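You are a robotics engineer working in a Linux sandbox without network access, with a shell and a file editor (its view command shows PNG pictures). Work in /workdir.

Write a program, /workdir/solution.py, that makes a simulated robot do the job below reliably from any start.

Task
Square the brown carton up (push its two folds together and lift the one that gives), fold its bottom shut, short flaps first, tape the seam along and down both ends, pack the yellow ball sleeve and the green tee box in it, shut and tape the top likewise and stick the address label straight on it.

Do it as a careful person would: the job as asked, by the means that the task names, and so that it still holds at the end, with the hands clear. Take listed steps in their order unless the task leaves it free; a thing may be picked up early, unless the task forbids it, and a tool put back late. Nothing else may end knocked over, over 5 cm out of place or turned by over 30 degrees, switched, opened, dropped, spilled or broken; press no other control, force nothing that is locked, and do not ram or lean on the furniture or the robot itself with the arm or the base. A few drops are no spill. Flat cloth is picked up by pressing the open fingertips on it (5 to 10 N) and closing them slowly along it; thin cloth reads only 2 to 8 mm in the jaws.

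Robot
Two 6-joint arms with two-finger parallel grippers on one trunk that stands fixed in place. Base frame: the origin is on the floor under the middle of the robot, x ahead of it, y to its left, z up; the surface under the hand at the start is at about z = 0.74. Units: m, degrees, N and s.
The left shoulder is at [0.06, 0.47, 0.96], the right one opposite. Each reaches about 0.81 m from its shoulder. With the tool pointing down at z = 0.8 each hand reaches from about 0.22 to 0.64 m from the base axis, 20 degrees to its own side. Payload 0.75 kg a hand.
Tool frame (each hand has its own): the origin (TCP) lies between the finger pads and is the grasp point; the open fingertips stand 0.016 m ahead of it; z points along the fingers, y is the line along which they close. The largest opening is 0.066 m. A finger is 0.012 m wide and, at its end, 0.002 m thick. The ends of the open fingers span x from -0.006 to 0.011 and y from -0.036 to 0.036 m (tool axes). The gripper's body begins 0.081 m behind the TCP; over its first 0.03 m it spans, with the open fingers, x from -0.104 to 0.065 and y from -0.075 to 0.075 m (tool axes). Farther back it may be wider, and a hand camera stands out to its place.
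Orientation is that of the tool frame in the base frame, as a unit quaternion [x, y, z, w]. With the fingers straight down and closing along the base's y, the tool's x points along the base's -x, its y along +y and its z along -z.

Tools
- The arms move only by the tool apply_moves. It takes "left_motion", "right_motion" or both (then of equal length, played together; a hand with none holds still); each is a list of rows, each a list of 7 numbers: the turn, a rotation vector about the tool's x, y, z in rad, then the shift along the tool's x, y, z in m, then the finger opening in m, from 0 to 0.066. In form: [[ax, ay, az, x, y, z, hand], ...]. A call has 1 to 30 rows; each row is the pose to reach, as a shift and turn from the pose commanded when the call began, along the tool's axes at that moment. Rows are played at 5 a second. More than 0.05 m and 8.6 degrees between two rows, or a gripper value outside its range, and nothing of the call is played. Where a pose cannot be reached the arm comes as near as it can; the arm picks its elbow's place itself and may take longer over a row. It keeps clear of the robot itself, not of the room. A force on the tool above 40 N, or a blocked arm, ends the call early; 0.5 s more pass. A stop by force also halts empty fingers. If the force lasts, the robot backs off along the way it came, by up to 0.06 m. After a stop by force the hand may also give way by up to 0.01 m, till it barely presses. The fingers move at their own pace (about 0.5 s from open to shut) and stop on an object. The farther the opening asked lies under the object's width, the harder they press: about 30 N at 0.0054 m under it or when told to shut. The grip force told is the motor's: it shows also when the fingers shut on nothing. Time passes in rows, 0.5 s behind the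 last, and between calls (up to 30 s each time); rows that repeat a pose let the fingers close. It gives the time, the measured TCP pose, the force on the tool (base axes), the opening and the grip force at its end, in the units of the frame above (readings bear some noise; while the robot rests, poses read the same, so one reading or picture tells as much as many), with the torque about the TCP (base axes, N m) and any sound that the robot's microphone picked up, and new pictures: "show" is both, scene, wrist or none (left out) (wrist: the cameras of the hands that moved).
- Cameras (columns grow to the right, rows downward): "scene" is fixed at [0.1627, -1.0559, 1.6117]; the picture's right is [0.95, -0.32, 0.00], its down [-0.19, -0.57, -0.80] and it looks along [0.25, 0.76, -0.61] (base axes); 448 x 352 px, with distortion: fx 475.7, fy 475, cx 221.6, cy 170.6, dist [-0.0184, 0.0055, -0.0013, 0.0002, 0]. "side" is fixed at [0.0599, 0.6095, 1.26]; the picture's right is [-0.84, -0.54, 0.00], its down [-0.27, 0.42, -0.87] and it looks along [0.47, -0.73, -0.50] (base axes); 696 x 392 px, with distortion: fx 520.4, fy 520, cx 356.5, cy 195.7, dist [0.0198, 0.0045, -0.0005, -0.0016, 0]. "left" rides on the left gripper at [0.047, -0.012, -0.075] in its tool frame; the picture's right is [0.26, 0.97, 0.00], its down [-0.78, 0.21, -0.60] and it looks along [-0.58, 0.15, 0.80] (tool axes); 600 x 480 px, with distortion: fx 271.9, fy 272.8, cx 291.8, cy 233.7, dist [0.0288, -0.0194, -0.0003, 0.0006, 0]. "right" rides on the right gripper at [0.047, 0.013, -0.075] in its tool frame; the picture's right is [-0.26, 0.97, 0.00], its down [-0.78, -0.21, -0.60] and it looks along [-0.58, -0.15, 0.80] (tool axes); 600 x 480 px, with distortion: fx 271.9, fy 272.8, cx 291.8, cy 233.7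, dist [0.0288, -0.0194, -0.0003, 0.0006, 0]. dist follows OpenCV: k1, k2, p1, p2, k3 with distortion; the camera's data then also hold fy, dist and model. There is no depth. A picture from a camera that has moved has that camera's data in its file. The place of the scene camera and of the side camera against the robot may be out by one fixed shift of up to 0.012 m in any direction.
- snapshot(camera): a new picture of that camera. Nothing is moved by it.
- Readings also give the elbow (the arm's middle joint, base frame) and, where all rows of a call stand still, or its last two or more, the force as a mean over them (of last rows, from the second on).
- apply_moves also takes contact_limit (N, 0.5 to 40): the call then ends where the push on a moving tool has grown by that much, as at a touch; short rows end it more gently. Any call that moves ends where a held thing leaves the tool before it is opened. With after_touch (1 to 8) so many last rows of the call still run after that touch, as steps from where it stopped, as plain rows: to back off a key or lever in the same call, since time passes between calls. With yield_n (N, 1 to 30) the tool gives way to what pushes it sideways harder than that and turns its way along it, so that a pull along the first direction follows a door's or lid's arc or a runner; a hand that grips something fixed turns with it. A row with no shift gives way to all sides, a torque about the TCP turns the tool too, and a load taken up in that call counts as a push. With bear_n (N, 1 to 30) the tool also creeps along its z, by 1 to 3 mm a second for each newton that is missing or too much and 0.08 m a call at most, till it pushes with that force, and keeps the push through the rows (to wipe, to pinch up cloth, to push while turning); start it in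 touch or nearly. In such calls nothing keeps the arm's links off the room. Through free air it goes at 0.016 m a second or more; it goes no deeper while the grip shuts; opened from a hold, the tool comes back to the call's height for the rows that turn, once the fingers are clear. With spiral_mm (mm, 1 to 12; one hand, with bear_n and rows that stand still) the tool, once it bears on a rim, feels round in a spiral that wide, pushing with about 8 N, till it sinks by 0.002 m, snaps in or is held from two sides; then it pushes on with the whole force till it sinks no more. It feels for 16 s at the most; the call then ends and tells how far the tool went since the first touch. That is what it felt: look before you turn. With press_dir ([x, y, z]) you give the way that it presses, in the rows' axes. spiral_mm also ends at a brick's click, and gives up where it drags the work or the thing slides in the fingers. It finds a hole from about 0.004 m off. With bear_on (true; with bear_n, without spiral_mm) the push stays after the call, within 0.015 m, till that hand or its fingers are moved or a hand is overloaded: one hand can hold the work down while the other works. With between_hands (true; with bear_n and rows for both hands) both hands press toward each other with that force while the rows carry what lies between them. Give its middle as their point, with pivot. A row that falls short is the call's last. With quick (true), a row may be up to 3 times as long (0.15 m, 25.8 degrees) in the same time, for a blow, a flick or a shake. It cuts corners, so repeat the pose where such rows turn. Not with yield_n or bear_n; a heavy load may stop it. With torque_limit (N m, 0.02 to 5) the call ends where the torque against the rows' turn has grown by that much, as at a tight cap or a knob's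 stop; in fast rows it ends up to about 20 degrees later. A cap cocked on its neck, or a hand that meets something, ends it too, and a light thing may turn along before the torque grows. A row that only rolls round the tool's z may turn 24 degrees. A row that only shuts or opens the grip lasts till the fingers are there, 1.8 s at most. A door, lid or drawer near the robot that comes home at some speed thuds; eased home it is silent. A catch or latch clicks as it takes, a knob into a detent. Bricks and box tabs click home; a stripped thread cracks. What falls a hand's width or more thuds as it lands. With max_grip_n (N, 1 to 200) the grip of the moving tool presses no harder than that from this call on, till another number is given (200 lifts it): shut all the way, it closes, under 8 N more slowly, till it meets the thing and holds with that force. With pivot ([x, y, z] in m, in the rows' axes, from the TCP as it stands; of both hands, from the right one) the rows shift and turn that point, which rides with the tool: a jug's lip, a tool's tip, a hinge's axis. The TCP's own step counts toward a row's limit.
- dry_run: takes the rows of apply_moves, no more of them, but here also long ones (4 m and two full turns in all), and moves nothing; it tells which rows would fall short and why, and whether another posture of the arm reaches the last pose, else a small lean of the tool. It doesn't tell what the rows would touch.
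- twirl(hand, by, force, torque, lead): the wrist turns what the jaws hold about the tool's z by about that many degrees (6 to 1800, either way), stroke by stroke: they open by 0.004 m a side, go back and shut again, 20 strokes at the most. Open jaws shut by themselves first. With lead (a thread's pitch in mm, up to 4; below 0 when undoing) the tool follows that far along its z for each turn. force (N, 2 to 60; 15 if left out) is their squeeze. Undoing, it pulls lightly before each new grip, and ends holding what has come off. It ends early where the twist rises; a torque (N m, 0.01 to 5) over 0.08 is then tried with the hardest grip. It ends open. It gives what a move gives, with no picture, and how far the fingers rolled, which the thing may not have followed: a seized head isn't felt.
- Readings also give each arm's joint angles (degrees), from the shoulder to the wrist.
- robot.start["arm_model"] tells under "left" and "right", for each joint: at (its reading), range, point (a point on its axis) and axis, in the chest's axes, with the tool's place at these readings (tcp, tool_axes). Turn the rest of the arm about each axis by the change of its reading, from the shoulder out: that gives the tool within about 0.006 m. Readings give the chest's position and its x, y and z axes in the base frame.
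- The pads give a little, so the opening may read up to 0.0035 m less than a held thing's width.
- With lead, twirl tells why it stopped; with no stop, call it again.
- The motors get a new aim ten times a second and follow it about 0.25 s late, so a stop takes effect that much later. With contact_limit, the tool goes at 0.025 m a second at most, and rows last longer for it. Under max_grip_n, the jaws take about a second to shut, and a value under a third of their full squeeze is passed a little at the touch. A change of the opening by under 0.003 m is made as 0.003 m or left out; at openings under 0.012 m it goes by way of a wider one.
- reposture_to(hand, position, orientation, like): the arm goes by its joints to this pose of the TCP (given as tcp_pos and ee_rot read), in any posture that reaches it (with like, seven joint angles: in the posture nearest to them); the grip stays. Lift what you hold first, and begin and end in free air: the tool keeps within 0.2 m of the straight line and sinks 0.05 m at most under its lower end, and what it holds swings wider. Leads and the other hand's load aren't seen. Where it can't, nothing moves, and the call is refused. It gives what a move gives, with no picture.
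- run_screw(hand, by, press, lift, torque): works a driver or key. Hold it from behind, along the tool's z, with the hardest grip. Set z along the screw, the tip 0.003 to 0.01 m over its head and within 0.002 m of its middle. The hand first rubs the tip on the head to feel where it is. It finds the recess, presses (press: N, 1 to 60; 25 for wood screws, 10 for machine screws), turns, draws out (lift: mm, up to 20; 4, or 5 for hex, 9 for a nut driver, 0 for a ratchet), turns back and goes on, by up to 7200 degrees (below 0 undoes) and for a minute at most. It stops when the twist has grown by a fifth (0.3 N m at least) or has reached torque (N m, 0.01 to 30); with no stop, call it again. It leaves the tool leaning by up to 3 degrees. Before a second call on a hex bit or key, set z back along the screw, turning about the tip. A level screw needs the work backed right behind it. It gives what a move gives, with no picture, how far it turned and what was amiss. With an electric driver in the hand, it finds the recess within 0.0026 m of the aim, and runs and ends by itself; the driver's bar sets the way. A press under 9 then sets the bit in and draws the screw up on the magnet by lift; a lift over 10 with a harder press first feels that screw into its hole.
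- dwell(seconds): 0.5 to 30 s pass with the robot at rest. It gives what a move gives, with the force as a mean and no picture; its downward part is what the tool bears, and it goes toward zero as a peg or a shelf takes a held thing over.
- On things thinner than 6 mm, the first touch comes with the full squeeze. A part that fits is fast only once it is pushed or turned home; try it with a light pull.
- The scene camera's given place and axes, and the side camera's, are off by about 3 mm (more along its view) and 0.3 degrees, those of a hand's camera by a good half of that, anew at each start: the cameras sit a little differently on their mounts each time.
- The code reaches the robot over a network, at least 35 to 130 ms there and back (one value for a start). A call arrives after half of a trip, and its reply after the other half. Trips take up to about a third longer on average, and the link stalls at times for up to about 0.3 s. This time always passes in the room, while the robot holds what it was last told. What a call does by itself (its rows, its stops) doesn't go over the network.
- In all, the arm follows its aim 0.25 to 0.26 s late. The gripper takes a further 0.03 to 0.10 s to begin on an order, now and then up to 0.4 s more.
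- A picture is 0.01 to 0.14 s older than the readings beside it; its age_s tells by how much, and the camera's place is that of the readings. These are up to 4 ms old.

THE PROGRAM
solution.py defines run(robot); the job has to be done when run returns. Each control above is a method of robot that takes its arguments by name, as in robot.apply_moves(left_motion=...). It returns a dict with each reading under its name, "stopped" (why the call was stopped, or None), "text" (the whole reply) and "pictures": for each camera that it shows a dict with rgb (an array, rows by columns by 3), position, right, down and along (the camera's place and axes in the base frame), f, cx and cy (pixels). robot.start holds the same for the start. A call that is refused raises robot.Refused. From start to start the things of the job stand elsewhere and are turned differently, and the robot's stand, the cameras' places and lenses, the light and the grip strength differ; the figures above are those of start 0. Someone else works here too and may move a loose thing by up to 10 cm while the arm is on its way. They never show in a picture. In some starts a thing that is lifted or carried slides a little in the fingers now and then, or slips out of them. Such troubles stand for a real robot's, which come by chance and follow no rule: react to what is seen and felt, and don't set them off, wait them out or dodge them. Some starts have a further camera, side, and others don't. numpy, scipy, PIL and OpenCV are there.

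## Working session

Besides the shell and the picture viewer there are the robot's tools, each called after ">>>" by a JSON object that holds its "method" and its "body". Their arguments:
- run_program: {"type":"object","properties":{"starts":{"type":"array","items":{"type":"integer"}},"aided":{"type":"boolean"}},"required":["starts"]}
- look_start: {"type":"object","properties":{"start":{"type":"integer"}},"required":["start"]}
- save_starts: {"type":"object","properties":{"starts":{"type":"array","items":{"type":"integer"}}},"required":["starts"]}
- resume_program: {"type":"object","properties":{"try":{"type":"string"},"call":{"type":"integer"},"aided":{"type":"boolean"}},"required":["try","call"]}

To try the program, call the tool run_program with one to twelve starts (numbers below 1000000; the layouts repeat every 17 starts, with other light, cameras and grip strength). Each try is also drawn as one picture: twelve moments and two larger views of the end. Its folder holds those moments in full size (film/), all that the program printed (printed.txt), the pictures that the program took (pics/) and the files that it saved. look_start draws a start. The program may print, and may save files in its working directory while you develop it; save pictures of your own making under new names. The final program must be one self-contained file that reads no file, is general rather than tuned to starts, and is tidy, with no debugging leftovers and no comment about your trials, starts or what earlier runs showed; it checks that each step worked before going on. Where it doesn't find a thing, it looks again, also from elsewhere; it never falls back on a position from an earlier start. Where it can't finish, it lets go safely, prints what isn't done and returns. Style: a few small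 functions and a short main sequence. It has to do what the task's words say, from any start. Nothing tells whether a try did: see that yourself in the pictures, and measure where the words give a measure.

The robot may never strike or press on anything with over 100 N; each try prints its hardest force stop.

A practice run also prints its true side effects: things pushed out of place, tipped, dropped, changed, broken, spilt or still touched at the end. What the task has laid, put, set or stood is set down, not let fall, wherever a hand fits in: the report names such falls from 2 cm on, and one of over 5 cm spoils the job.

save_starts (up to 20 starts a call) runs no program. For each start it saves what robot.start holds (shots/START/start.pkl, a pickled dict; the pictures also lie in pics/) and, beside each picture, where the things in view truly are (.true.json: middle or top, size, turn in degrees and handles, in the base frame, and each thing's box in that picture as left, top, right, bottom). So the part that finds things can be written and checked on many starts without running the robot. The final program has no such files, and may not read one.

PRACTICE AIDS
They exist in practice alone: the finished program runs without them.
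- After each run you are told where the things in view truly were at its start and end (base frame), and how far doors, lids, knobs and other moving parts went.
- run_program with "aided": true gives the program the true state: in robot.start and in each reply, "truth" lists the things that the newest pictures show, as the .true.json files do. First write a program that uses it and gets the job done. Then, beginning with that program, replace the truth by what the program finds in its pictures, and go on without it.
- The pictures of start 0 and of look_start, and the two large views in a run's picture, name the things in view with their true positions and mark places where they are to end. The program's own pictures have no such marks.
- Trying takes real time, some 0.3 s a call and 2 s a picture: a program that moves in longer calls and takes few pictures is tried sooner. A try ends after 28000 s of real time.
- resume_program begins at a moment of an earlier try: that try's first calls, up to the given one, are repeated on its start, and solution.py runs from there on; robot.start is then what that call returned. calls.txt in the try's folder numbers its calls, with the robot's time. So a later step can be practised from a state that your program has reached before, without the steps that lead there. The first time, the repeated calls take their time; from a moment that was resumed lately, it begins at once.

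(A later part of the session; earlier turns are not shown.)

```bash
cd /workdir/new; sed -n 481,800p e_steps.py
```

```text
    *grip, rank = rig.right.begin(path, [(*grip, rank) for grip in FROM_ABOVE for rank in range(len(goals))], gun, 0.055,
                                  margin=0.004, dislike=lambda lean, k, rank: abs(lean) / 100 + 2 * rank)
    _, taken, *rest = path(*grip, rank)
    rig.right.grasp(taken, 200, 0.012, 0.04)
    rig.right.move(*rest, step=0.008)
    gun.become(gun.placed(goals[rank]))
    rig.right.let_go(0.055)


def turn_over(rig, gun, middle):
    """Lift the gun by its handle's end, so that it hangs between the pads, swing it on past upright and lay it on its plate."""
    arm = rig.right

    def lifting(lean, k, nearer):
        T = over_handle(gun.T, HANDLE_END, lean, k)
        return from_above(moved(T, 0.006 * Z), moved(T, 0.3 * Z + nearer * unit((SHOULDER["right"] - T[:3, 3]) * [1, 1, 0])))

    def lowering(lean, place):
        arc = (0.06, 0.3, 60), (0.17, 0.3, 0), (0.17, 0.24, 0), (0.1, 0.23, 0), (0.04, 0.2, 0), (0, 0.16, 0), (0, 0.004, 0)
        return [moved(over_handle(place, HANDLE_END + ahead * X, lean + back, k), up * Z) for ahead, up, back in arc]

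    lean, k, nearer = arm.begin(lifting, [(*grip, nearer) for grip in FROM_ABOVE for nearer in (0, 0.08, 0.16)], gun, 0.045)
    _, taken, hanging = lifting(lean, k, nearer)
    arm.grasp(taken, 200, 0.012, 0.026)
    arm.take(gun)
    arm.move(hanging, step=0.012)
    arm.in_hand = pose(R=hanging[:3, :3].T @ axes(np.cross(gun.T[:3, 1], Z), x=-Z)) @ pose(-HANDLE_END)
    lean, place = arm.begin(lowering, product((-50, -35, -20), [gun.placed(pose(middle, rot(Z, a)), floor=TABLE).T for a in (0, -30, 30)]))
    arm.leave(place)
    arm.move(*lowering(lean, place), step=0.01)
    arm.let_go(0.045)


def cornered(rig, gun, spot):
    """Whether the hand has no room over this spot of the gun's handle."""
    return rig.right.choose(lambda *grip: from_above(over_handle(gun.T, spot, *grip)), FROM_ABOVE, gun, margin=0.004)[0] > 2


def put_back(rig, gun):
    """Get the gun to lie at its place, also if it has fallen on its back or on an edge."""
    if rig.right.held:
        put_down(rig.right, rig.gun_place)
    middle = [rig.near_edge + 0.2, -0.48, TABLE]
    for _ in range(8):
        if distance(gun.T, rig.gun_place) < 0.03 and angle(gun.T, rig.gun_place) < 12:
            return
        spot = HANDLE_MIDDLE if gun.T[2, 2] > -0.5 else HANDLE_END
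        if cornered(rig, gun, spot):
            drag(rig, gun, moved(gun.T, 0.06 * unit((middle - at(gun.T, spot)) * [1, 1, 0])), {rig.right: touches(ROLL[0])}, 0.02)
        elif gun.T[2, 2] > 0.5:
            lead(rig, gun, rig.gun_place, blend(gun.T, rig.gun_place, 0.5), pose(middle, gun.T[:3, :3]))
        elif gun.T[2, 2] > -0.5:
            rolled = swung(gun.T, rot(np.cross(gun.T[:3, 2], Z), 48))
            lead(rig, gun, rolled, *[pose(middle, rot(Z, a) @ gun.T[:3, :3]) for a in (-bearing(gun.T[:, 0]) / 2, 0)])
        else:
            turn_over(rig, gun, middle)
        seek(rig, gun, [rig.right])
    raise Failed("the gun does not get back to its place")


def take_gun(rig, gun):
    """Take the gun by its handle; as it is lifted, it tips till the handle's end bears on the hand.

    Its place is where it first lay, or where someone else has put it since."""
    arm = rig.right

    def path(lean, glance):
        return [gun.T @ on_handle(glance) @ pose([0.035, 0, -0.153]), moved(gun.T @ on_handle(lean), 0.1 * Z), gun.T @ on_handle(lean)]

    put_back(rig, gun)
    _, above, taken = path(*arm.begin(path, product((34, 26, 18, 10), (0, 25)), gun, 0.045, margin=0.002,
                                      dislike=lambda lean, glance: glance / 25 - lean / 40))
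    arm.move(above)
    if distance(gun.T, rig.gun_place) > 0.035:
        rig.gun_place = gun.T
    arm.grasp(taken, 200, 0.012, 0.026)
    arm.take(gun)
    arm.origin, arm.in_hand = rig.gun_place, TIPPED
    arm.move(moved(taken, 0.12 * Z), step=0.01)


def rolling(rig, x, z, lean=0.0, pry=0.0):
    """The tool's pose with the gun upright and its roller x along the seam and z above the carton's top."""
    R = rot(Y, lean) @ axes(Y, x=-Z)
    T = pose(np.array([x, 0, TOP + z]) - R @ ROLLER, R) @ inv(rig.right.in_hand)
    return rig.carton.T @ swung(T, rot(Y, -pry))


WALL, TAPE_START, TAPE_END = -LENGTH / 2 - CARD - ROLLER_RADIUS, -0.048, 0.03


def upend(rig, carton):
    """Turn the gun upright beside the carton, low and well over the table, so that it stays on it should it slip."""
    hand = partial(rolling, rig)
    R, y = hand(WALL, 0)[:3, :3], hand(WALL, 0)[1, 3]
    spots = [(pose(p, R),) for z in (0.305, 0.35, 0.41) for p in grid(rig.near_edge + np.arange(0.1, 0.3, 0.05), (y - 0.12, y - 0.17), TABLE + z)]
    onward = [hand(WALL, TAPE_START, 8), hand(WALL, TAPE_START, 8, 18), hand(WALL, 0.012), hand(TAPE_END, 0.012), hand(TAPE_END, 0.11, -25)]
    return rig.right.begin(lambda T: [T, *onward], spots, carton, look=False, dislike=lambda T: 2 * (T[2, 3] - T[0, 3]) + T[1, 3])[0]


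def roll_up(rig, carton):
    """Stick the tape's end on the right wall and roll it up to the wall's edge."""
    arm, hand = rig.right, partial(rolling, rig)
    arm.move(hand(WALL - 0.04, 0.02))
    rig.locate(carton, rig.gun)
    if angle(arm.in_hand, TIPPED) > 16:
        raise Failed("the gun has turned in the fingers")
    arm.move(hand(WALL - 0.04, 0.02), hand(WALL - 0.02, TAPE_START, 8))
    arm.push = 4 * carton.T[:3, 0]
    for pry in range(8, 24, 3):
        arm.move(hand(WALL, TAPE_START, 8, pry), step=0.005)
        if rig.heard("rip"):
            break
    arm.move(hand(WALL, TAPE_START, 8, pry + 2), hand(WALL, 0.002, 8, pry + 2), step=0.003)
    arm.push = np.zeros(3)
    arm.move(hand(WALL - 0.003, 0.004, 8), hand(WALL, 0.026, 4), step=0.005)


def roll_along(rig):
    """Roll the tape on along the seam to beyond its middle, and cut it."""
    arm, hand = rig.right, partial(rolling, rig)
    arm.move(hand(WALL + 0.024, 0.024), hand(WALL + 0.024, 0.016), step=0.005)
    offset = arm.press(-9 * Z, hand(WALL + 0.024, ROLLER_RADIUS))
    arm.move(moved(hand(TAPE_END, ROLLER_RADIUS), offset), step=0.008)
    arm.push = np.zeros(3)
    arm.move(hand(TAPE_END, 0.04), hand(TAPE_END, 0.11, -25), step=0.01)
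    arm.move(hand(WALL - 0.07, 0.06))


ON_SEAM = grid(np.arange(-0.1, 0.015, 0.005), (-0.01, 0.01), TOP + 0.001)
ON_WALL = np.array([[-LENGTH / 2 - CARD - 0.001, y, TOP - down] for y in (-0.01, 0.01) for down in np.arange(0.005, 0.04, 0.004)])


def taped(rig, carton, points):
    return rig.redder(*at(carton.T, [points, points * [1, 4.5, 1]])) > 0.85


def tape_strip(rig, gun):
    """Lay a strip from the right wall to beyond the seam's middle, while the left hand holds the flaps down."""
    take_gun(rig, gun)
    rig.left.press(-16 * Z, rig.left.aim)
    spot = upend(rig, rig.carton)
    roll_up(rig, rig.carton)
    roll_along(rig)
    rig.right.move(spot)
    try:
        attempt(put_back, rig, gun, arms=[rig.right])
    except Failed as why:
        print(f"The tape gun is not back at its place, as {why}.")
    rig.right.watch(rig.carton)
    if not (taped(rig, rig.carton, ON_SEAM) and taped(rig, rig.carton, ON_WALL)):
        raise Failed("the tape has gaps")


def squeezing(way, hold, *grip):
    """A hand's path to a carton, along a way with it and off again; `hold` gives its pose on it at a step of the way."""
    stages = [(0, 0.05), (0, 0.015), *[(step, 0) for step in range(len(way))], (-1, 0.015), (-1, 0.05)]
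    return [way[step] @ hold(step, *grip, off) for step, off in stages]


def squeezing_cost(rig, way, holds, grips, dislike):
    return sum(arm.choose(partial(squeezing, way(), hold), grips, rig.carton, arm.obstacles(rig.carton), dislike)[0]
               for arm, hold in zip(rig.arms, holds))


def squeeze(rig, carton, force, way, holds, grips, dislike):
    """Squeeze the carton between the hands and lead it along way()."""
    chosen = [arm.begin(lambda *grip: squeezing(way(), hold, *grip), grips, carton, OPEN, boxes=arm.obstacles(carton), dislike=dislike)
              for arm, hold in zip(rig.arms, holds)]

    def hands(step, off):
        return [carton.T @ hold(step, *grip, off) for hold, grip in zip(holds, chosen)]

    rig.together(hands(0, 0.05), hands(0, 0.015), step=0.01)
    if rig.strayed(carton) > 0.015:
        raise Failed("the carton has moved")
    rig.together(hands(0, 0.004), step=0.01)
    for step, carton.T in [(0, carton.T), *enumerate(way())]:
        left, right = hands(step, 0)
        rig.right.push = force * unit((at(left, 0.016 * Z) - at(right, 0.016 * Z)) * [1, 1, 0])
        rig.left.push = -rig.right.push
        rig.together((left, right), step=0.012, turn=4)
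    rig.left.push = rig.right.push = np.zeros(3)
    rig.together(hands(-1, 0.015), step=0.003)
    rig.together(hands(-1, 0.05), step=0.01)


def at_corner(out, _, roll, lean, k, off):
    """The open fingertips astride one of the carton's upright edges; `out` is the level way out of that corner."""
    R = rot(out, roll) @ axes(tilt(-out, 90 - lean), y=k * np.cross(Z, out))
    inward = OPEN / 2 * np.cos(np.radians(roll)) - 0.007 * np.sin(np.radians(lean))
    corner = np.sign(out) * [LENGTH / 2 + CARD, WIDTH / 2 + CARD, 0] + (HEIGHT / 2 - 0.016 - OPEN / 2 * abs(R[2, 1])) * Z
    return tool(corner + (min(off, 0.015) - inward) * out + max(off - 0.015, 0) * Z, R[:, 2], y=R[:, 1])


def turn(rig, carton):
    """Turn the carton's bare end to the right, in two strokes, each time by two opposite corners."""
    grips, goal = list(product(range(-45, 46, 15), (35, 50, 62, 72), (1, -1))), carton.placed(swung(rig.bench, rot(Z, 180))).T
    stops = [moved(swung(goal, rot(Z, -rest)), shift) for rest in (70, 90) for shift in grid((0, -0.025, -0.05), (-0.03, 0, 0.03), 0)]

    def dislike(roll, lean, k):
        return abs(roll) / 200 + abs(lean - 45) / 100

    def way(start, end):
        return [blend(start, end, s) for s in np.linspace(0, 1, 5)]

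    def holds(start, end):
        out = max(map(heading, (45, 135, 225, 315)), key=lambda corner: blend(start, end, 0.5)[1, :3] @ corner)
        return partial(at_corner, out), partial(at_corner, -out)

    def cost(*stroke):
        return brushing(rig, *stroke) + squeezing_cost(rig, partial(way, *stroke), holds(*stroke), grips, dislike)

    for _ in range(6):
        if angle(carton.T, goal) < 12:
            carton.T = carton.T @ pose(R=rot(Z, 180))
            if not taped(rig, carton, ON_WALL):
                return
        stop = goal if angle(carton.T, goal) < 110 else min(
            stops, key=lambda T: cost(carton.T, T) + cost(T, goal) + lacking(T[0, 3] - rig.near_edge - 0.04, 0.04))
        squeeze(rig, carton, 6, lambda: way(carton.T, stop), holds(carton.T, stop), grips, dislike)
        seek(rig, carton, rig.arms)
    raise Failed("the carton does not turn")


def hold_shut(rig, carton):
    press_flaps(rig, carton, on_flaps(rig, carton, ((0, 0.05), (0, 0.003)))[1])


def tape(rig, carton):
    """Tape the seam in two halves, with a half turn of the carton between them."""
    carton.spread = RACKING
    attempt(tape_strip, rig, rig.gun, arms=[rig.right])
    rig.left.lift_off()
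    rig.left.watch(carton)
    attempt(turn, rig, carton)
    attempt(hold_shut, rig, carton)
    attempt(tape_strip, rig, rig.gun, arms=[rig.right])
    rig.left.lift_off()


def flipping(carton, place):
    """How to squeeze the carton so as to turn it over about its seam: the way, the holds, the grips and their dislike."""
    turns = np.linspace(0, 180, 7)
    leans = 11 * np.cos(np.radians(np.r_[0, turns, 180]))

    def way():
        over = [swung(place, rot(Y, a)) for a in turns]
        return [carton.T, *[moved(T, 0.195 * Z) for T in over], moved(over[-1], (TOP - 0.002) * Z)]

    def on_wall(side, step, roll, k, off):
        tip = np.array([0, -CARD - off - 0.007 * abs(np.sin(np.radians(leans[step]))), 0])
        return carton.wall(side) @ pose(-0.008 * Z, rot(Y, roll)) @ tool(tip, rot(X, -leans[step]) @ Y, y=k * X)

    holds = partial(on_wall, 0), partial(on_wall, 1)
    return way, holds, list(product(range(-30, 31, 10), (1, -1))), lambda roll, k: abs(roll) / 60


def flip(rig, carton):
    unturned = carton.placed(carton.T)
    squeeze(rig, carton, 10, *flipping(carton, rig.bench))
    carton.become(carton.placed(rig.bench, skew=90.0, upper=np.zeros(4), lower=np.full(4, 90.0), spread=FLAPPING * (np.arange(11) != 6)))
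    seek(rig, carton, rig.arms)
    if taped(rig, unturned.placed(carton.T), ON_SEAM):
        carton.become(unturned.placed(carton.T))
        raise Failed("the taped side is still up")


# ---------------------------------------------------------------- the goods

def picking(thing, along, lean, turn_by, depth=0.016):
    """The path to one of the goods, with the jaws over its long sides."""
    (_, half), = thing.bright
    tip = np.array([along * (half[0] - 0.016), 0, half[2] - depth])
    return from_above(thing.T @ pose(R=rot(Z, turn_by)) @ tool(tip, tilt(X, lean), x=-X))


def pick(arm, thing, grips):
    """Take one of the goods by the best of these grips, and lift it."""
    above, taken = picking(thing, *arm.begin(partial(picking, thing), grips, thing, OPEN,
                                             dislike=lambda along, lean, *_: abs(lean) / 200 + abs(along) / 2))
    across = 2 * thing.bright[0][1][1]
    arm.grasp(taken, 15, across - 0.006, across + 0.002)
    arm.take(thing)
    arm.move(above, step=0.015)


def unfit(rig, thing, T):
    """How badly this place suits one of the goods while the carton is worked on."""
    boxes = carried(T, thing.parts())
    (x, y, _), reach = corners(boxes).T, np.linalg.norm((T[:3, 3] - SHOULDER["left"])[:2])
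    return (lacking(gap(boxes, rig.work_room), 0.02) ** 0.5 + 2 * lacking(gap(boxes, rig.boxes(thing)), 0.04)
            + lacking(gap(boxes, carton_room(rig.packing_place)), 0.08)
            + lacking(min(x.min() - rig.near_edge, rig.left_end - y.max()), 0.012)
            + lacking(min(0.62 - reach, reach - 0.34), 0.05) ** 0.5)


PARKING = list(product((-0.5, 0, 0.5), range(-45, 46, 15), (0, 180), (0.02,)))


def effort(arm, thing, grips=PARKING):
    return arm.choose(partial(picking, thing), grips, thing)[0]


def park(rig, thing):
    """Move one of the goods out of the way; where the left hand cannot reach it, the right one passes it on."""
    places = [(pose(p, rot(Z, a)),) for a in range(0, 360, 45)
              for p in grid(np.arange(0.25, 0.64, 0.03), np.arange(-0.02, 0.5, 0.03), thing.T[2, 3])]
    for arm in rig.arms[::-1] if effort(rig.left, thing) > effort(rig.right, thing) + 2 else [rig.left]:
        if unfit(rig, thing, thing.T) > 0.3:
            pick(arm, thing, PARKING)
            _, place, _ = arm.choose(lambda T: from_above(T @ inv(arm.in_hand)), places,
                                     dislike=lambda T: 4 * unfit(rig, thing, T) + np.abs(T[:2, 3] - [0.5, 0.4]) @ [1, 3])
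            put_down(arm, *place or [arm.origin])
            rig.locate(thing)
            if arm is rig.right:
                arm.watch(rig.carton)
    if unfit(rig, thing, thing.T) > 1.5:
        raise Failed(f"the {thing.name} is still in the way")
```

```bash
cd /workdir/new; sed -n 801,1040p e_steps.py
```

```text
def is_in(carton, thing):
    return np.all(np.abs(at(inv(carton.T), thing.T[:3, 3])) < np.array([LENGTH, WIDTH, HEIGHT]) / 2)


def pack(rig, thing, along, roll, incline):
    """Lay one of the goods across the carton's floor. The hand only fits in leaning, with its fingers near the far wall."""
    arm, carton, floor = rig.left, rig.carton, 0.0055 - HEIGHT / 2

    def inside(x, height, yaw=0.0, rolled=0.0):
        R = rot(Z, yaw) @ rot(Y, -rolled)
        return carton.T @ tool(rot(Z, yaw) @ [0, -0.052, 0] + [x, 0, floor + height], R @ tilt(-Y, 32), x=R @ Y)

    def path(yaw):
        return [inside(0, 0.25, yaw), inside(0, 0.175, yaw), inside(0, 0.165), inside(along, 0.1, 0, roll), inside(along, 0.05, 0, roll)]

    def above_floor():
        return at(inv(carton.T), corners(thing.boxes()))[:, 2].min() - floor

    if is_in(carton, thing):
        return
    grips = [(1, 32 - incline, a) for a in (0, 180)]
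    if effort(arm, thing, grips) > 3:
        park(rig, thing)
    pick(arm, thing, grips)
    yaw, = arm.begin(path, [(50,), (-50,)], carton, boxes=arm.obstacles(carton))
    if rig.strayed(thing) > 0.012:
        raise Failed(f"the {thing.name} has slid in the fingers")
    arm.move(*path(yaw), step=0.015)
    for limit in (7, 12):
        if above_floor() > 0.008:
            arm.shift(-(above_floor() + 0.005) * Z, contact_limit=limit)
    arm.leave(pose(thing.T[:3, 3], axes(Z, x=thing.T[:3, 0])), carton.T[2, 3] + floor)
    arm.jaws(arm.width + 0.011)
    arm.move(inside(along, 0.1, 0, roll), inside(0, 0.15), backed(inside(0, 0.15), 0.08), step=0.015)
    rig.locate(thing, carton, reach=(0.04, 0.03, 0.4))
    if not is_in(carton, thing):
        raise Failed(f"the {thing.name} is not in the carton")


def fill(rig, carton):
    attempt(hold, rig, carton, rig.left, rig.packing_place)
    rig.left.let_go()
    attempt(pack, rig, rig.sleeve, 0.039, 9, 3)
    attempt(pack, rig, rig.tees, -0.023, 0, 12)
    rig.things = [carton, rig.feeder, rig.gun]


# ---------------------------------------------------------------- the label

PINCHED = (0.015 - LABEL[0] / 2) * X


def on_label(sway, k):
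    """The tool's pose in the label's frame, with the jaws over the label's free end."""
    R = rot(Y, 15) @ rot(Z, -sway)
    return tool(PINCHED + 0.018 * np.sin(np.radians(sway)) * Y, R @ X, y=k * R @ Z)


def label_place(carton, arm):
    """On the near long flap, with the label's free end toward the hand that lays it."""
    return carton.T @ pose([0, 0.039, TOP], rot(Z, 90 - 90 * SIGN[arm.side]))


def peeling(feeder, *grip):
    T = feeder.T @ on_label(*grip)
    return [backed(T, 0.05), T, *[moved(T, feeder.T[:3, :3] @ by) for by in ([-0.003, 0, 0.015], [-0.023, 0, 0.045], [-0.05, 0, 0.1])]]


def laying(place, grip, height, ahead=0.0):
    """The tool's pose while it lowers the label to a place, far end first."""
    return place @ pose(PINCHED + [ahead, 0, height], rot(Y, 8)) @ pose(-PINCHED) @ on_label(*grip)


def plan_label(rig, carton, feeder):
    """The hand and the grip that best serve to peel and to lay the label, and where the carton is out of their way."""
    def to_peel(arm, grip, *things):
        with supposing(rig, things=[feeder, rig.gun, *things]):
            return arm.choose(partial(peeling, feeder), [grip], feeder, rig.furniture + rig.boxes(), margin=0.02)[0]

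    def to_lay(arm, grip):
        path = [laying(label_place(carton, arm), grip, height) for height in (0.09, 0.005)]
        return arm.choose(lambda: path, work=carton, boxes=rig.furniture + rig.boxes())[0]

    def labour(arm, grip, aside):
        cost = to_peel(arm, grip, carton.placed(aside)) + to_lay(arm, grip)
        if distance(aside, carton.T) > 0.01:
            cost += 0.3 * arm.other.choose(partial(dragging, carton, aside), touches(0), carton, rig.furniture)[0]
        return cost + distance(aside, carton.T) + lacking(gap(carton.placed(aside).boxes(), rig.boxes(carton)), 0.03)

    plans = []
    for arm in rig.arms:
        grip = min(product(-SIGN[arm.side] * np.arange(-10, 21, 10), (1, -1)), key=lambda grip: to_peel(arm, grip) + to_lay(arm, grip))
        plans += [(arm, grip, moved(carton.T, SIGN[arm.side] * y * Y)) for y in np.arange(0, 0.34, 0.02)]
    return min(plans, key=lambda plan: labour(*plan))


def peel(rig, feeder, arm, grip):
    """Take the label by its free end and peel it off; it then droops from the jaws."""
    arm.begin(partial(peeling, feeder), [grip], feeder, 0.024)
    _, taken, *peeled = peeling(feeder, *grip)
    arm.grasp(taken, 200, -1, 0.003)
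    arm.take(Thing("label", WHITE, feeder.bright).placed(feeder.T, floor=None))
    arm.in_hand = arm.in_hand @ pose(PINCHED, rot(Y, 19)) @ pose(-PINCHED)
    arm.move(*peeled, step=0.005)
    return arm.held


def lay(rig, carton, arm, grip):
    """Lower the label on to its place, allowing for how it is seen to hang in the jaws."""
    label = arm.held
    if not label:
        raise Failed("the label is lost")
    arm.begin(lambda: [laying(label_place(carton, arm), grip, height) for height in (0.09, 0.005)], work=carton)
    arm.move(laying(label_place(carton, arm), grip, 0.045))
    with suppress(Failed):
        rig.locate(label, carton, reach=(0.025, 0.025, 0.2))
    place = label_place(carton, arm)
    off = inv(place) @ label.T
    aimed = place @ inv(pose(off[:3, 3] * [1, 1, 0], rot(Z, bearing(off[:, 0]))))
    arm.move(laying(aimed, grip, 0.045), laying(aimed, grip, 0.025, 0.004), laying(aimed, grip, 0.005), step=0.005)
    arm.leave(place, place[2, 3])


def press_on(rig, label, arm):
    """Hold the label's far half down while the other hand lets go, and press it on from end to end."""
    other, along = arm.other, label.T[:3, 0]

    def pad(x, lean, k):
        return label.T @ tool(np.array([x, 0, 0.003]), tilt(-X, lean), y=k * Y)

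    option = arm.begin(lambda *option: from_above(pad(0.03, *option), pad(0, *option)), product((25, 35), (1, -1)), rig.carton,
                       0.028, look=False)
    offset = arm.press(-6 * Z, pad(0.03, *option))
    with suppress(Failed):
        other.move(*[moved(other.aim, 0.004 * Z)] * 2, grip=0.008)
    other.move(moved(other.aim, -0.03 * along), step=0.004, grip=0.008)
    other.shift(0.05 * (Z - along))
    other.watch(rig.carton)
    for x in np.linspace(0.04, -0.04, 7):
        arm.push = np.zeros(3)
        arm.move(moved(arm.aim, 0.006 * Z), moved(pad(x, *option), offset + 0.006 * Z))
        arm.push = -8 * Z
        arm.move(*[moved(pad(x, *option), offset)] * 2)
    arm.lift_off()
    arm.watch(rig.carton)


def label_carton(rig, carton):
    (arm, grip, aside), place = plan_label(rig, carton, rig.feeder), carton.T
    attempt(slide, rig, carton, aside, arm.other)
    arm.other.watch(carton)
    label = attempt(peel, rig, rig.feeder, arm, grip)
    attempt(slide, rig, carton, place, arm.other, arms=[arm.other])
    arm.other.watch(carton)
    attempt(lay, rig, carton, arm, grip, arms=[arm.other])
    press_on(rig, label, arm.other)
    rig.locate(label, carton)
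    if abs(label.T[:3, 0] @ carton.T[:3, 1]) > np.sin(np.radians(8)):
        raise Failed("the label lies askew")


# ---------------------------------------------------------------- where to work

def turning_room(place):
    return [(place @ pose(0.13 * Z, rot(Z, a)), np.array([0.127, 0.034, 0.13])) for a in range(0, 180, 30)]


def carton_room(place):
    return carried(place, [block([-0.108, -0.078, 0], [0.108, 0.078, 0.18])])


def best_place(rig, fixed, room, wish, weights, labour=lambda place: 0):
    """The place near the wished one where the standing carton has its room(place), stays on the table and is easy to work on."""
    def cost(place):
        return (lacking(gap(room(place), fixed), 0.025) + lacking(place[0, 3] - rig.near_edge - 0.07, 0.035)
                + np.abs(place[:2, 3] - wish) @ weights)

    places = [standing(*wish + shift[:2]) for shift in grid(np.arange(-0.12, 0.1, 0.01), np.arange(-0.1, 0.04, 0.01))]
    return min(sorted(places, key=cost)[:36], key=lambda place: cost(place) + labour(place))


def flipping_cost(rig, place):
    """What it takes to turn the carton over here, also if it should stand a little farther out."""
    carton = rig.carton.placed(moved(place, 0.006 * X), skew=90.0, upper=np.full(4, 90.0))
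    return squeezing_cost(rig, *flipping(carton, moved(place, 0.006 * X)))


def squaring_room(rig, flat):
    """What the flat carton sweeps on its way to where it lies, and what it sweeps as it is squared there."""
    way = [pose(blend(rig.carton.T, flat.T, drawn)[:3, 3], blend(rig.carton.T, flat.T, swung_by)[:3, :3])
           for drawn, swung_by in ((0.3, 0), (0.6, 0.3), (1, 0.5))]
    return ([box for T in way for box in flat.placed(T).boxes()],
            [box for skew in (flat.skew, 90, 135) for box in flat.skewed(skew).boxes()])


def squaring_cost(rig, place):
    flat, fixed = rig.carton.placed(place, skew=2.0), rig.furniture[1:] + rig.boxes()
    cost = sum(lacking(gap(boxes, fixed), 0.02) for boxes in squaring_room(rig, flat))
    cost += lacking(min(at(place, [x, 0, 0.04])[0] for x in (-0.2, 0.2)) - rig.near_edge, 0.02)
    cost += angle(place, rig.carton.T) / 100 + distance(place, rig.bench)
    cost += sum(lacking(LONGEST_LEVER - lever(flat, side), 0.04) for side in SIDES)
    for arm, skew, path, options in (
            (rig.left, 45, lambda k: [at_low_fold(flat, 0.012, 0, 0, k)], [(-1,), (1,)]),
            (rig.left, 90, lambda: [on_upper_wall(flat, 90, "left")], [()]),
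            (rig.right, 90, lambda: [at_high_fold(flat, skew, 0.012) for skew in (0, 45, 90)], [()]),
            (rig.right, 135, lambda: [on_upper_wall(flat, skew, "right") for skew in (80, 135)], [()]),
            (rig.right, 80, partial(carrying, flat.skewed(80), rig.standing_place), CARRYING[:10])):
        if cost > 4:
            return np.inf
        cost += arm.choose(path, options, boxes=fixed + flat.skewed(skew).boxes(), margin=0.02)[0]
    return cost


def plan_places(rig):
    """Choose where the carton is folded and taped, stood up, squared, and packed, and what room all that takes."""
    fixed = rig.furniture[1:] + rig.feeder.boxes() + rig.gun.boxes()
    rig.gun_place = rig.gun.T
    places = [pose(p, rot(Z, a) @ axes(-X, x=Y)) for a in range(-20, 41, 10)
              for p in grid(np.arange(0.32, 0.52, 0.02), np.arange(-0.32, -0.09, 0.025))]
    with supposing(rig, things=[rig.feeder, rig.gun]):
        rig.bench = best_place(rig, fixed, turning_room, np.array([0.41, -0.04]), (2, 4), partial(flipping_cost, rig))
        rig.standing_place = moved(rig.bench, -0.04 * Y)
        rig.squaring_place = min(places, key=partial(squaring_cost, rig))
    rig.packing_place = best_place(rig, fixed, carton_room, np.array([rig.bench[0, 3], 0.03]), (2, 12))
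    flat = rig.carton.placed(rig.squaring_place)
    rig.work_room = (turning_room(rig.bench) + carton_room(rig.packing_place) + sum(squaring_room(rig, flat), [])
                     + carried(rig.bench, [block([0, -0.06, 0], [0.32, 0.06, 0.1])])
                     + carried(flat.T @ flat.wall(2), [block([-0.25, 0, -0.06], [0, 0.1, 0.06])]))


def clear_bench(rig, _):
    plan_places(rig)
    for thing in sorted((rig.sleeve, rig.tees), key=partial(effort, rig.left)):
        attempt(park, rig, thing)
    rig.left.watch(rig.carton)
```

```bash
cd /workdir/new; sed -n 170,180p b_vision.py; echo ...; sed -n 128,140p c_motion.py; echo ...; sed -n 132,148p d_things.py; echo ...; sed -n 180,192p d_things.py; grep -n "def play" -A48 c_motion.py
```

```text
    owner, local, along = edge_points(boxes)
    points = place(boxes, owner, local)
    pixels = view.project(points)
    out = unit((view.project(place(boxes, owner, local + 0.01 * along)) - pixels + 1e-9) @ [[0, -1], [1, 0]])
    ahead, behind = (np.isfinite(view.hits(boxes, pixels + k * out)) for k in (0.4, -0.4))
    out[ahead] *= -1
    keep = (ahead != behind) & np.isinf(view.hits(boxes + carried(thing.T, thing.vague), pixels + 4 * out)) & view.sees(points, others)
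    return owner[keep], local[keep], pixels[keep], out[keep]


def seek_edges(view, colour, pixels, out, reach):
...
    def repose(self, q):
        """Go to these joint angles by the joints."""
        way = np.sign(q - self.goal)
        T = self.command(q, way, self.push)
        try:
            reply = self.rig.robot.reposture_to(hand=self.side, position=T[:3, 3].tolist(), like=np.insert(np.degrees(q), 2, 0).tolist(),
                                                orientation=Rotation.from_matrix(T[:3, :3]).as_quat().tolist())
        except self.rig.robot.Refused:
            if np.abs(q - self.goal).max() < 0.1:
                raise Failed(f"the {self.side} arm finds no way") from None
            self.repose((self.goal + q) / 2)
            return self.repose(q)
        self.sent, self.goal, self.way, self.pushed = T, q, way, self.push
...

class Gun(Thing):
    """Its frame has x from the handle to the head and z up, while it lies on its plate as it should."""

    def __init__(self):
        roll = [(pose(ROLL, rot(Z, a)), np.array([0.0505, 0.0135, 0.0235])) for a in range(0, 180, 30)]
        handle, head = block([-0.1515, -0.0275, -0.014], [-0.027, -0.0075, 0.013]), block([0.06, -0.063, -0.029], [0.154, -0.044, 0.029])
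        tape, plate = (pose([0.099, -0.01, 0], rot(Z, -48)), np.array([0.057, 0.017, 0.027])), block([-0.039, -0.045, -0.029], [0.08, 0.016, -0.025])
        super().__init__("tape gun", RUST, [handle, *roll], [head], [(RED, [handle])], [head, tape, plate], mass=0.45)

    def patches(self):
        """Face down, its plate hides all but one side of the roll."""
        whole, handle = super().patches()
        return [whole if self.T[2, 2] > -0.5 else (RUST, carried(self.T, [block([0, 0.018, -0.024], [0.07, 0.05, 0.022])])), handle]

    def guises(self):
        return [self.placed(pose(self.T[:3, 3], rot(Z, bearing(self.T[:, 0])) @ rot(Y, -pitch) @ rot(X, roll)))
...
def sight(views, things, others, reach, slack=0.003, guises=()):
    """Fit the things to the views; gives the shifted views. If need be, the first thing is searched for within `reach`,
    also in other guises."""
    shifted, seen, share = refine(views, things, others, slack)
    for guess in [things[0], *guises, things[0], things[0]]:
        if share > (0.92 if guises else 0.8):
            break
        change = search([view.without(others if reach[0] > 0.2 else []) for view in views], guess.patches(), guess.T[:3, 3], reach)
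        second = refine(views, [guess.placed(change @ guess.T), *things[1:]], others, slack)
        if guises and gap(second[1][0].boxes(), others) < -0.012:
            continue
        if second[2] > share + (0.05 if guess is things[0] else 0.1):
            shifted, seen, share = second
291:    def play(self, paths, grip=None, **options):
292-        """Play the arms' paths together; tells whether a touch that was asked for ended them."""
293-        rows = self.rows(paths, grip)
294-        for first in range(0, max(map(len, rows.values())), 30):
295-            batch = {arm: rows[arm][first:first + 30] for arm in paths}
296-            motions = {f"{arm.side}_motion": [[*rotvec(inv(arm.sent) @ T), *(inv(arm.sent) @ T)[:3, 3], float(width)]
297-                                              for _, _, T, width in batch[arm]] for arm in paths}
298-            reply = self.robot.apply_moves(**motions, **options)
299-            for arm in paths:
300-                (arm.goal, arm.way, arm.sent, arm.grip), arm.pushed = batch[arm][-1], arm.push
301-            stopped, short = self.note(reply), [arm for arm in paths if f"{arm.side} hand out of reach" in reply["text"]]
302-            for arm in short:
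303-                arm.halt()
304-                arm.repose(arm.goal)
305-            if stopped and "contact_limit" in options and "held thing left" not in stopped:
306-                return True
307-            if short or stopped:
308-                raise Failed(f"a move ended early ({stopped or 'out of reach'})")
309-        return False
310-
311-    def together(self, *stages, arms=None, step=0.025, turn=6.0):
312-        """Move the hands together through stages, each with a pose for either hand."""
313-        paths = {arm: [arm.aim] for arm in arms or self.arms}
314-        for stage in stages:
315-            n = max(len(steps(path[-1], [T], step, turn)) for path, T in zip(paths.values(), stage))
316-            for path, T in zip(paths.values(), stage):
317-                path += [blend(path[-1], T, (k + 1) / n) for k in range(n)]
318-        self.play({arm: path[1:] for arm, path in paths.items()})
319-
320-    def view(self, camera):
321-        parts = []
322-        for arm in self.arms:
323-            parts += carried(arm.tcp, fingers(arm.width))
324-            if arm is not camera.arm:
325-                parts += arm.body(arm.q) + [limb(SHOULDER[arm.side], arm.chain.places(arm.q)[0])]
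326-        return View(camera, camera.arm.tcp @ camera.mount if camera.arm else camera.mount).without(parts)
327-
328-    def shoot(self, view):
329-        return view.develop(self.robot.snapshot(camera=view.camera.name)["pictures"][view.camera.name])
330-
331-    def views(self, points):
332-        """New pictures from the cameras that have some of the points in view."""
333-        self.note(self.robot.dwell(seconds=0.5))
334-        return [self.shoot(view) for view in map(self.view, self.cameras) if view.sees(points).mean() > 0.15]
335-
336-    def locate(self, *things, reach=(0.12, 0.12, 0.5), guises=()):
337-        """Bring the poses of things, and those of the hands, up to date; gives how far off the first thing was."""
338-        views, before = self.views(scatter(things[0].looks(), 60)), corners(things[0].boxes())
339-        holding = [arm for arm in self.arms if arm.held in things]
```

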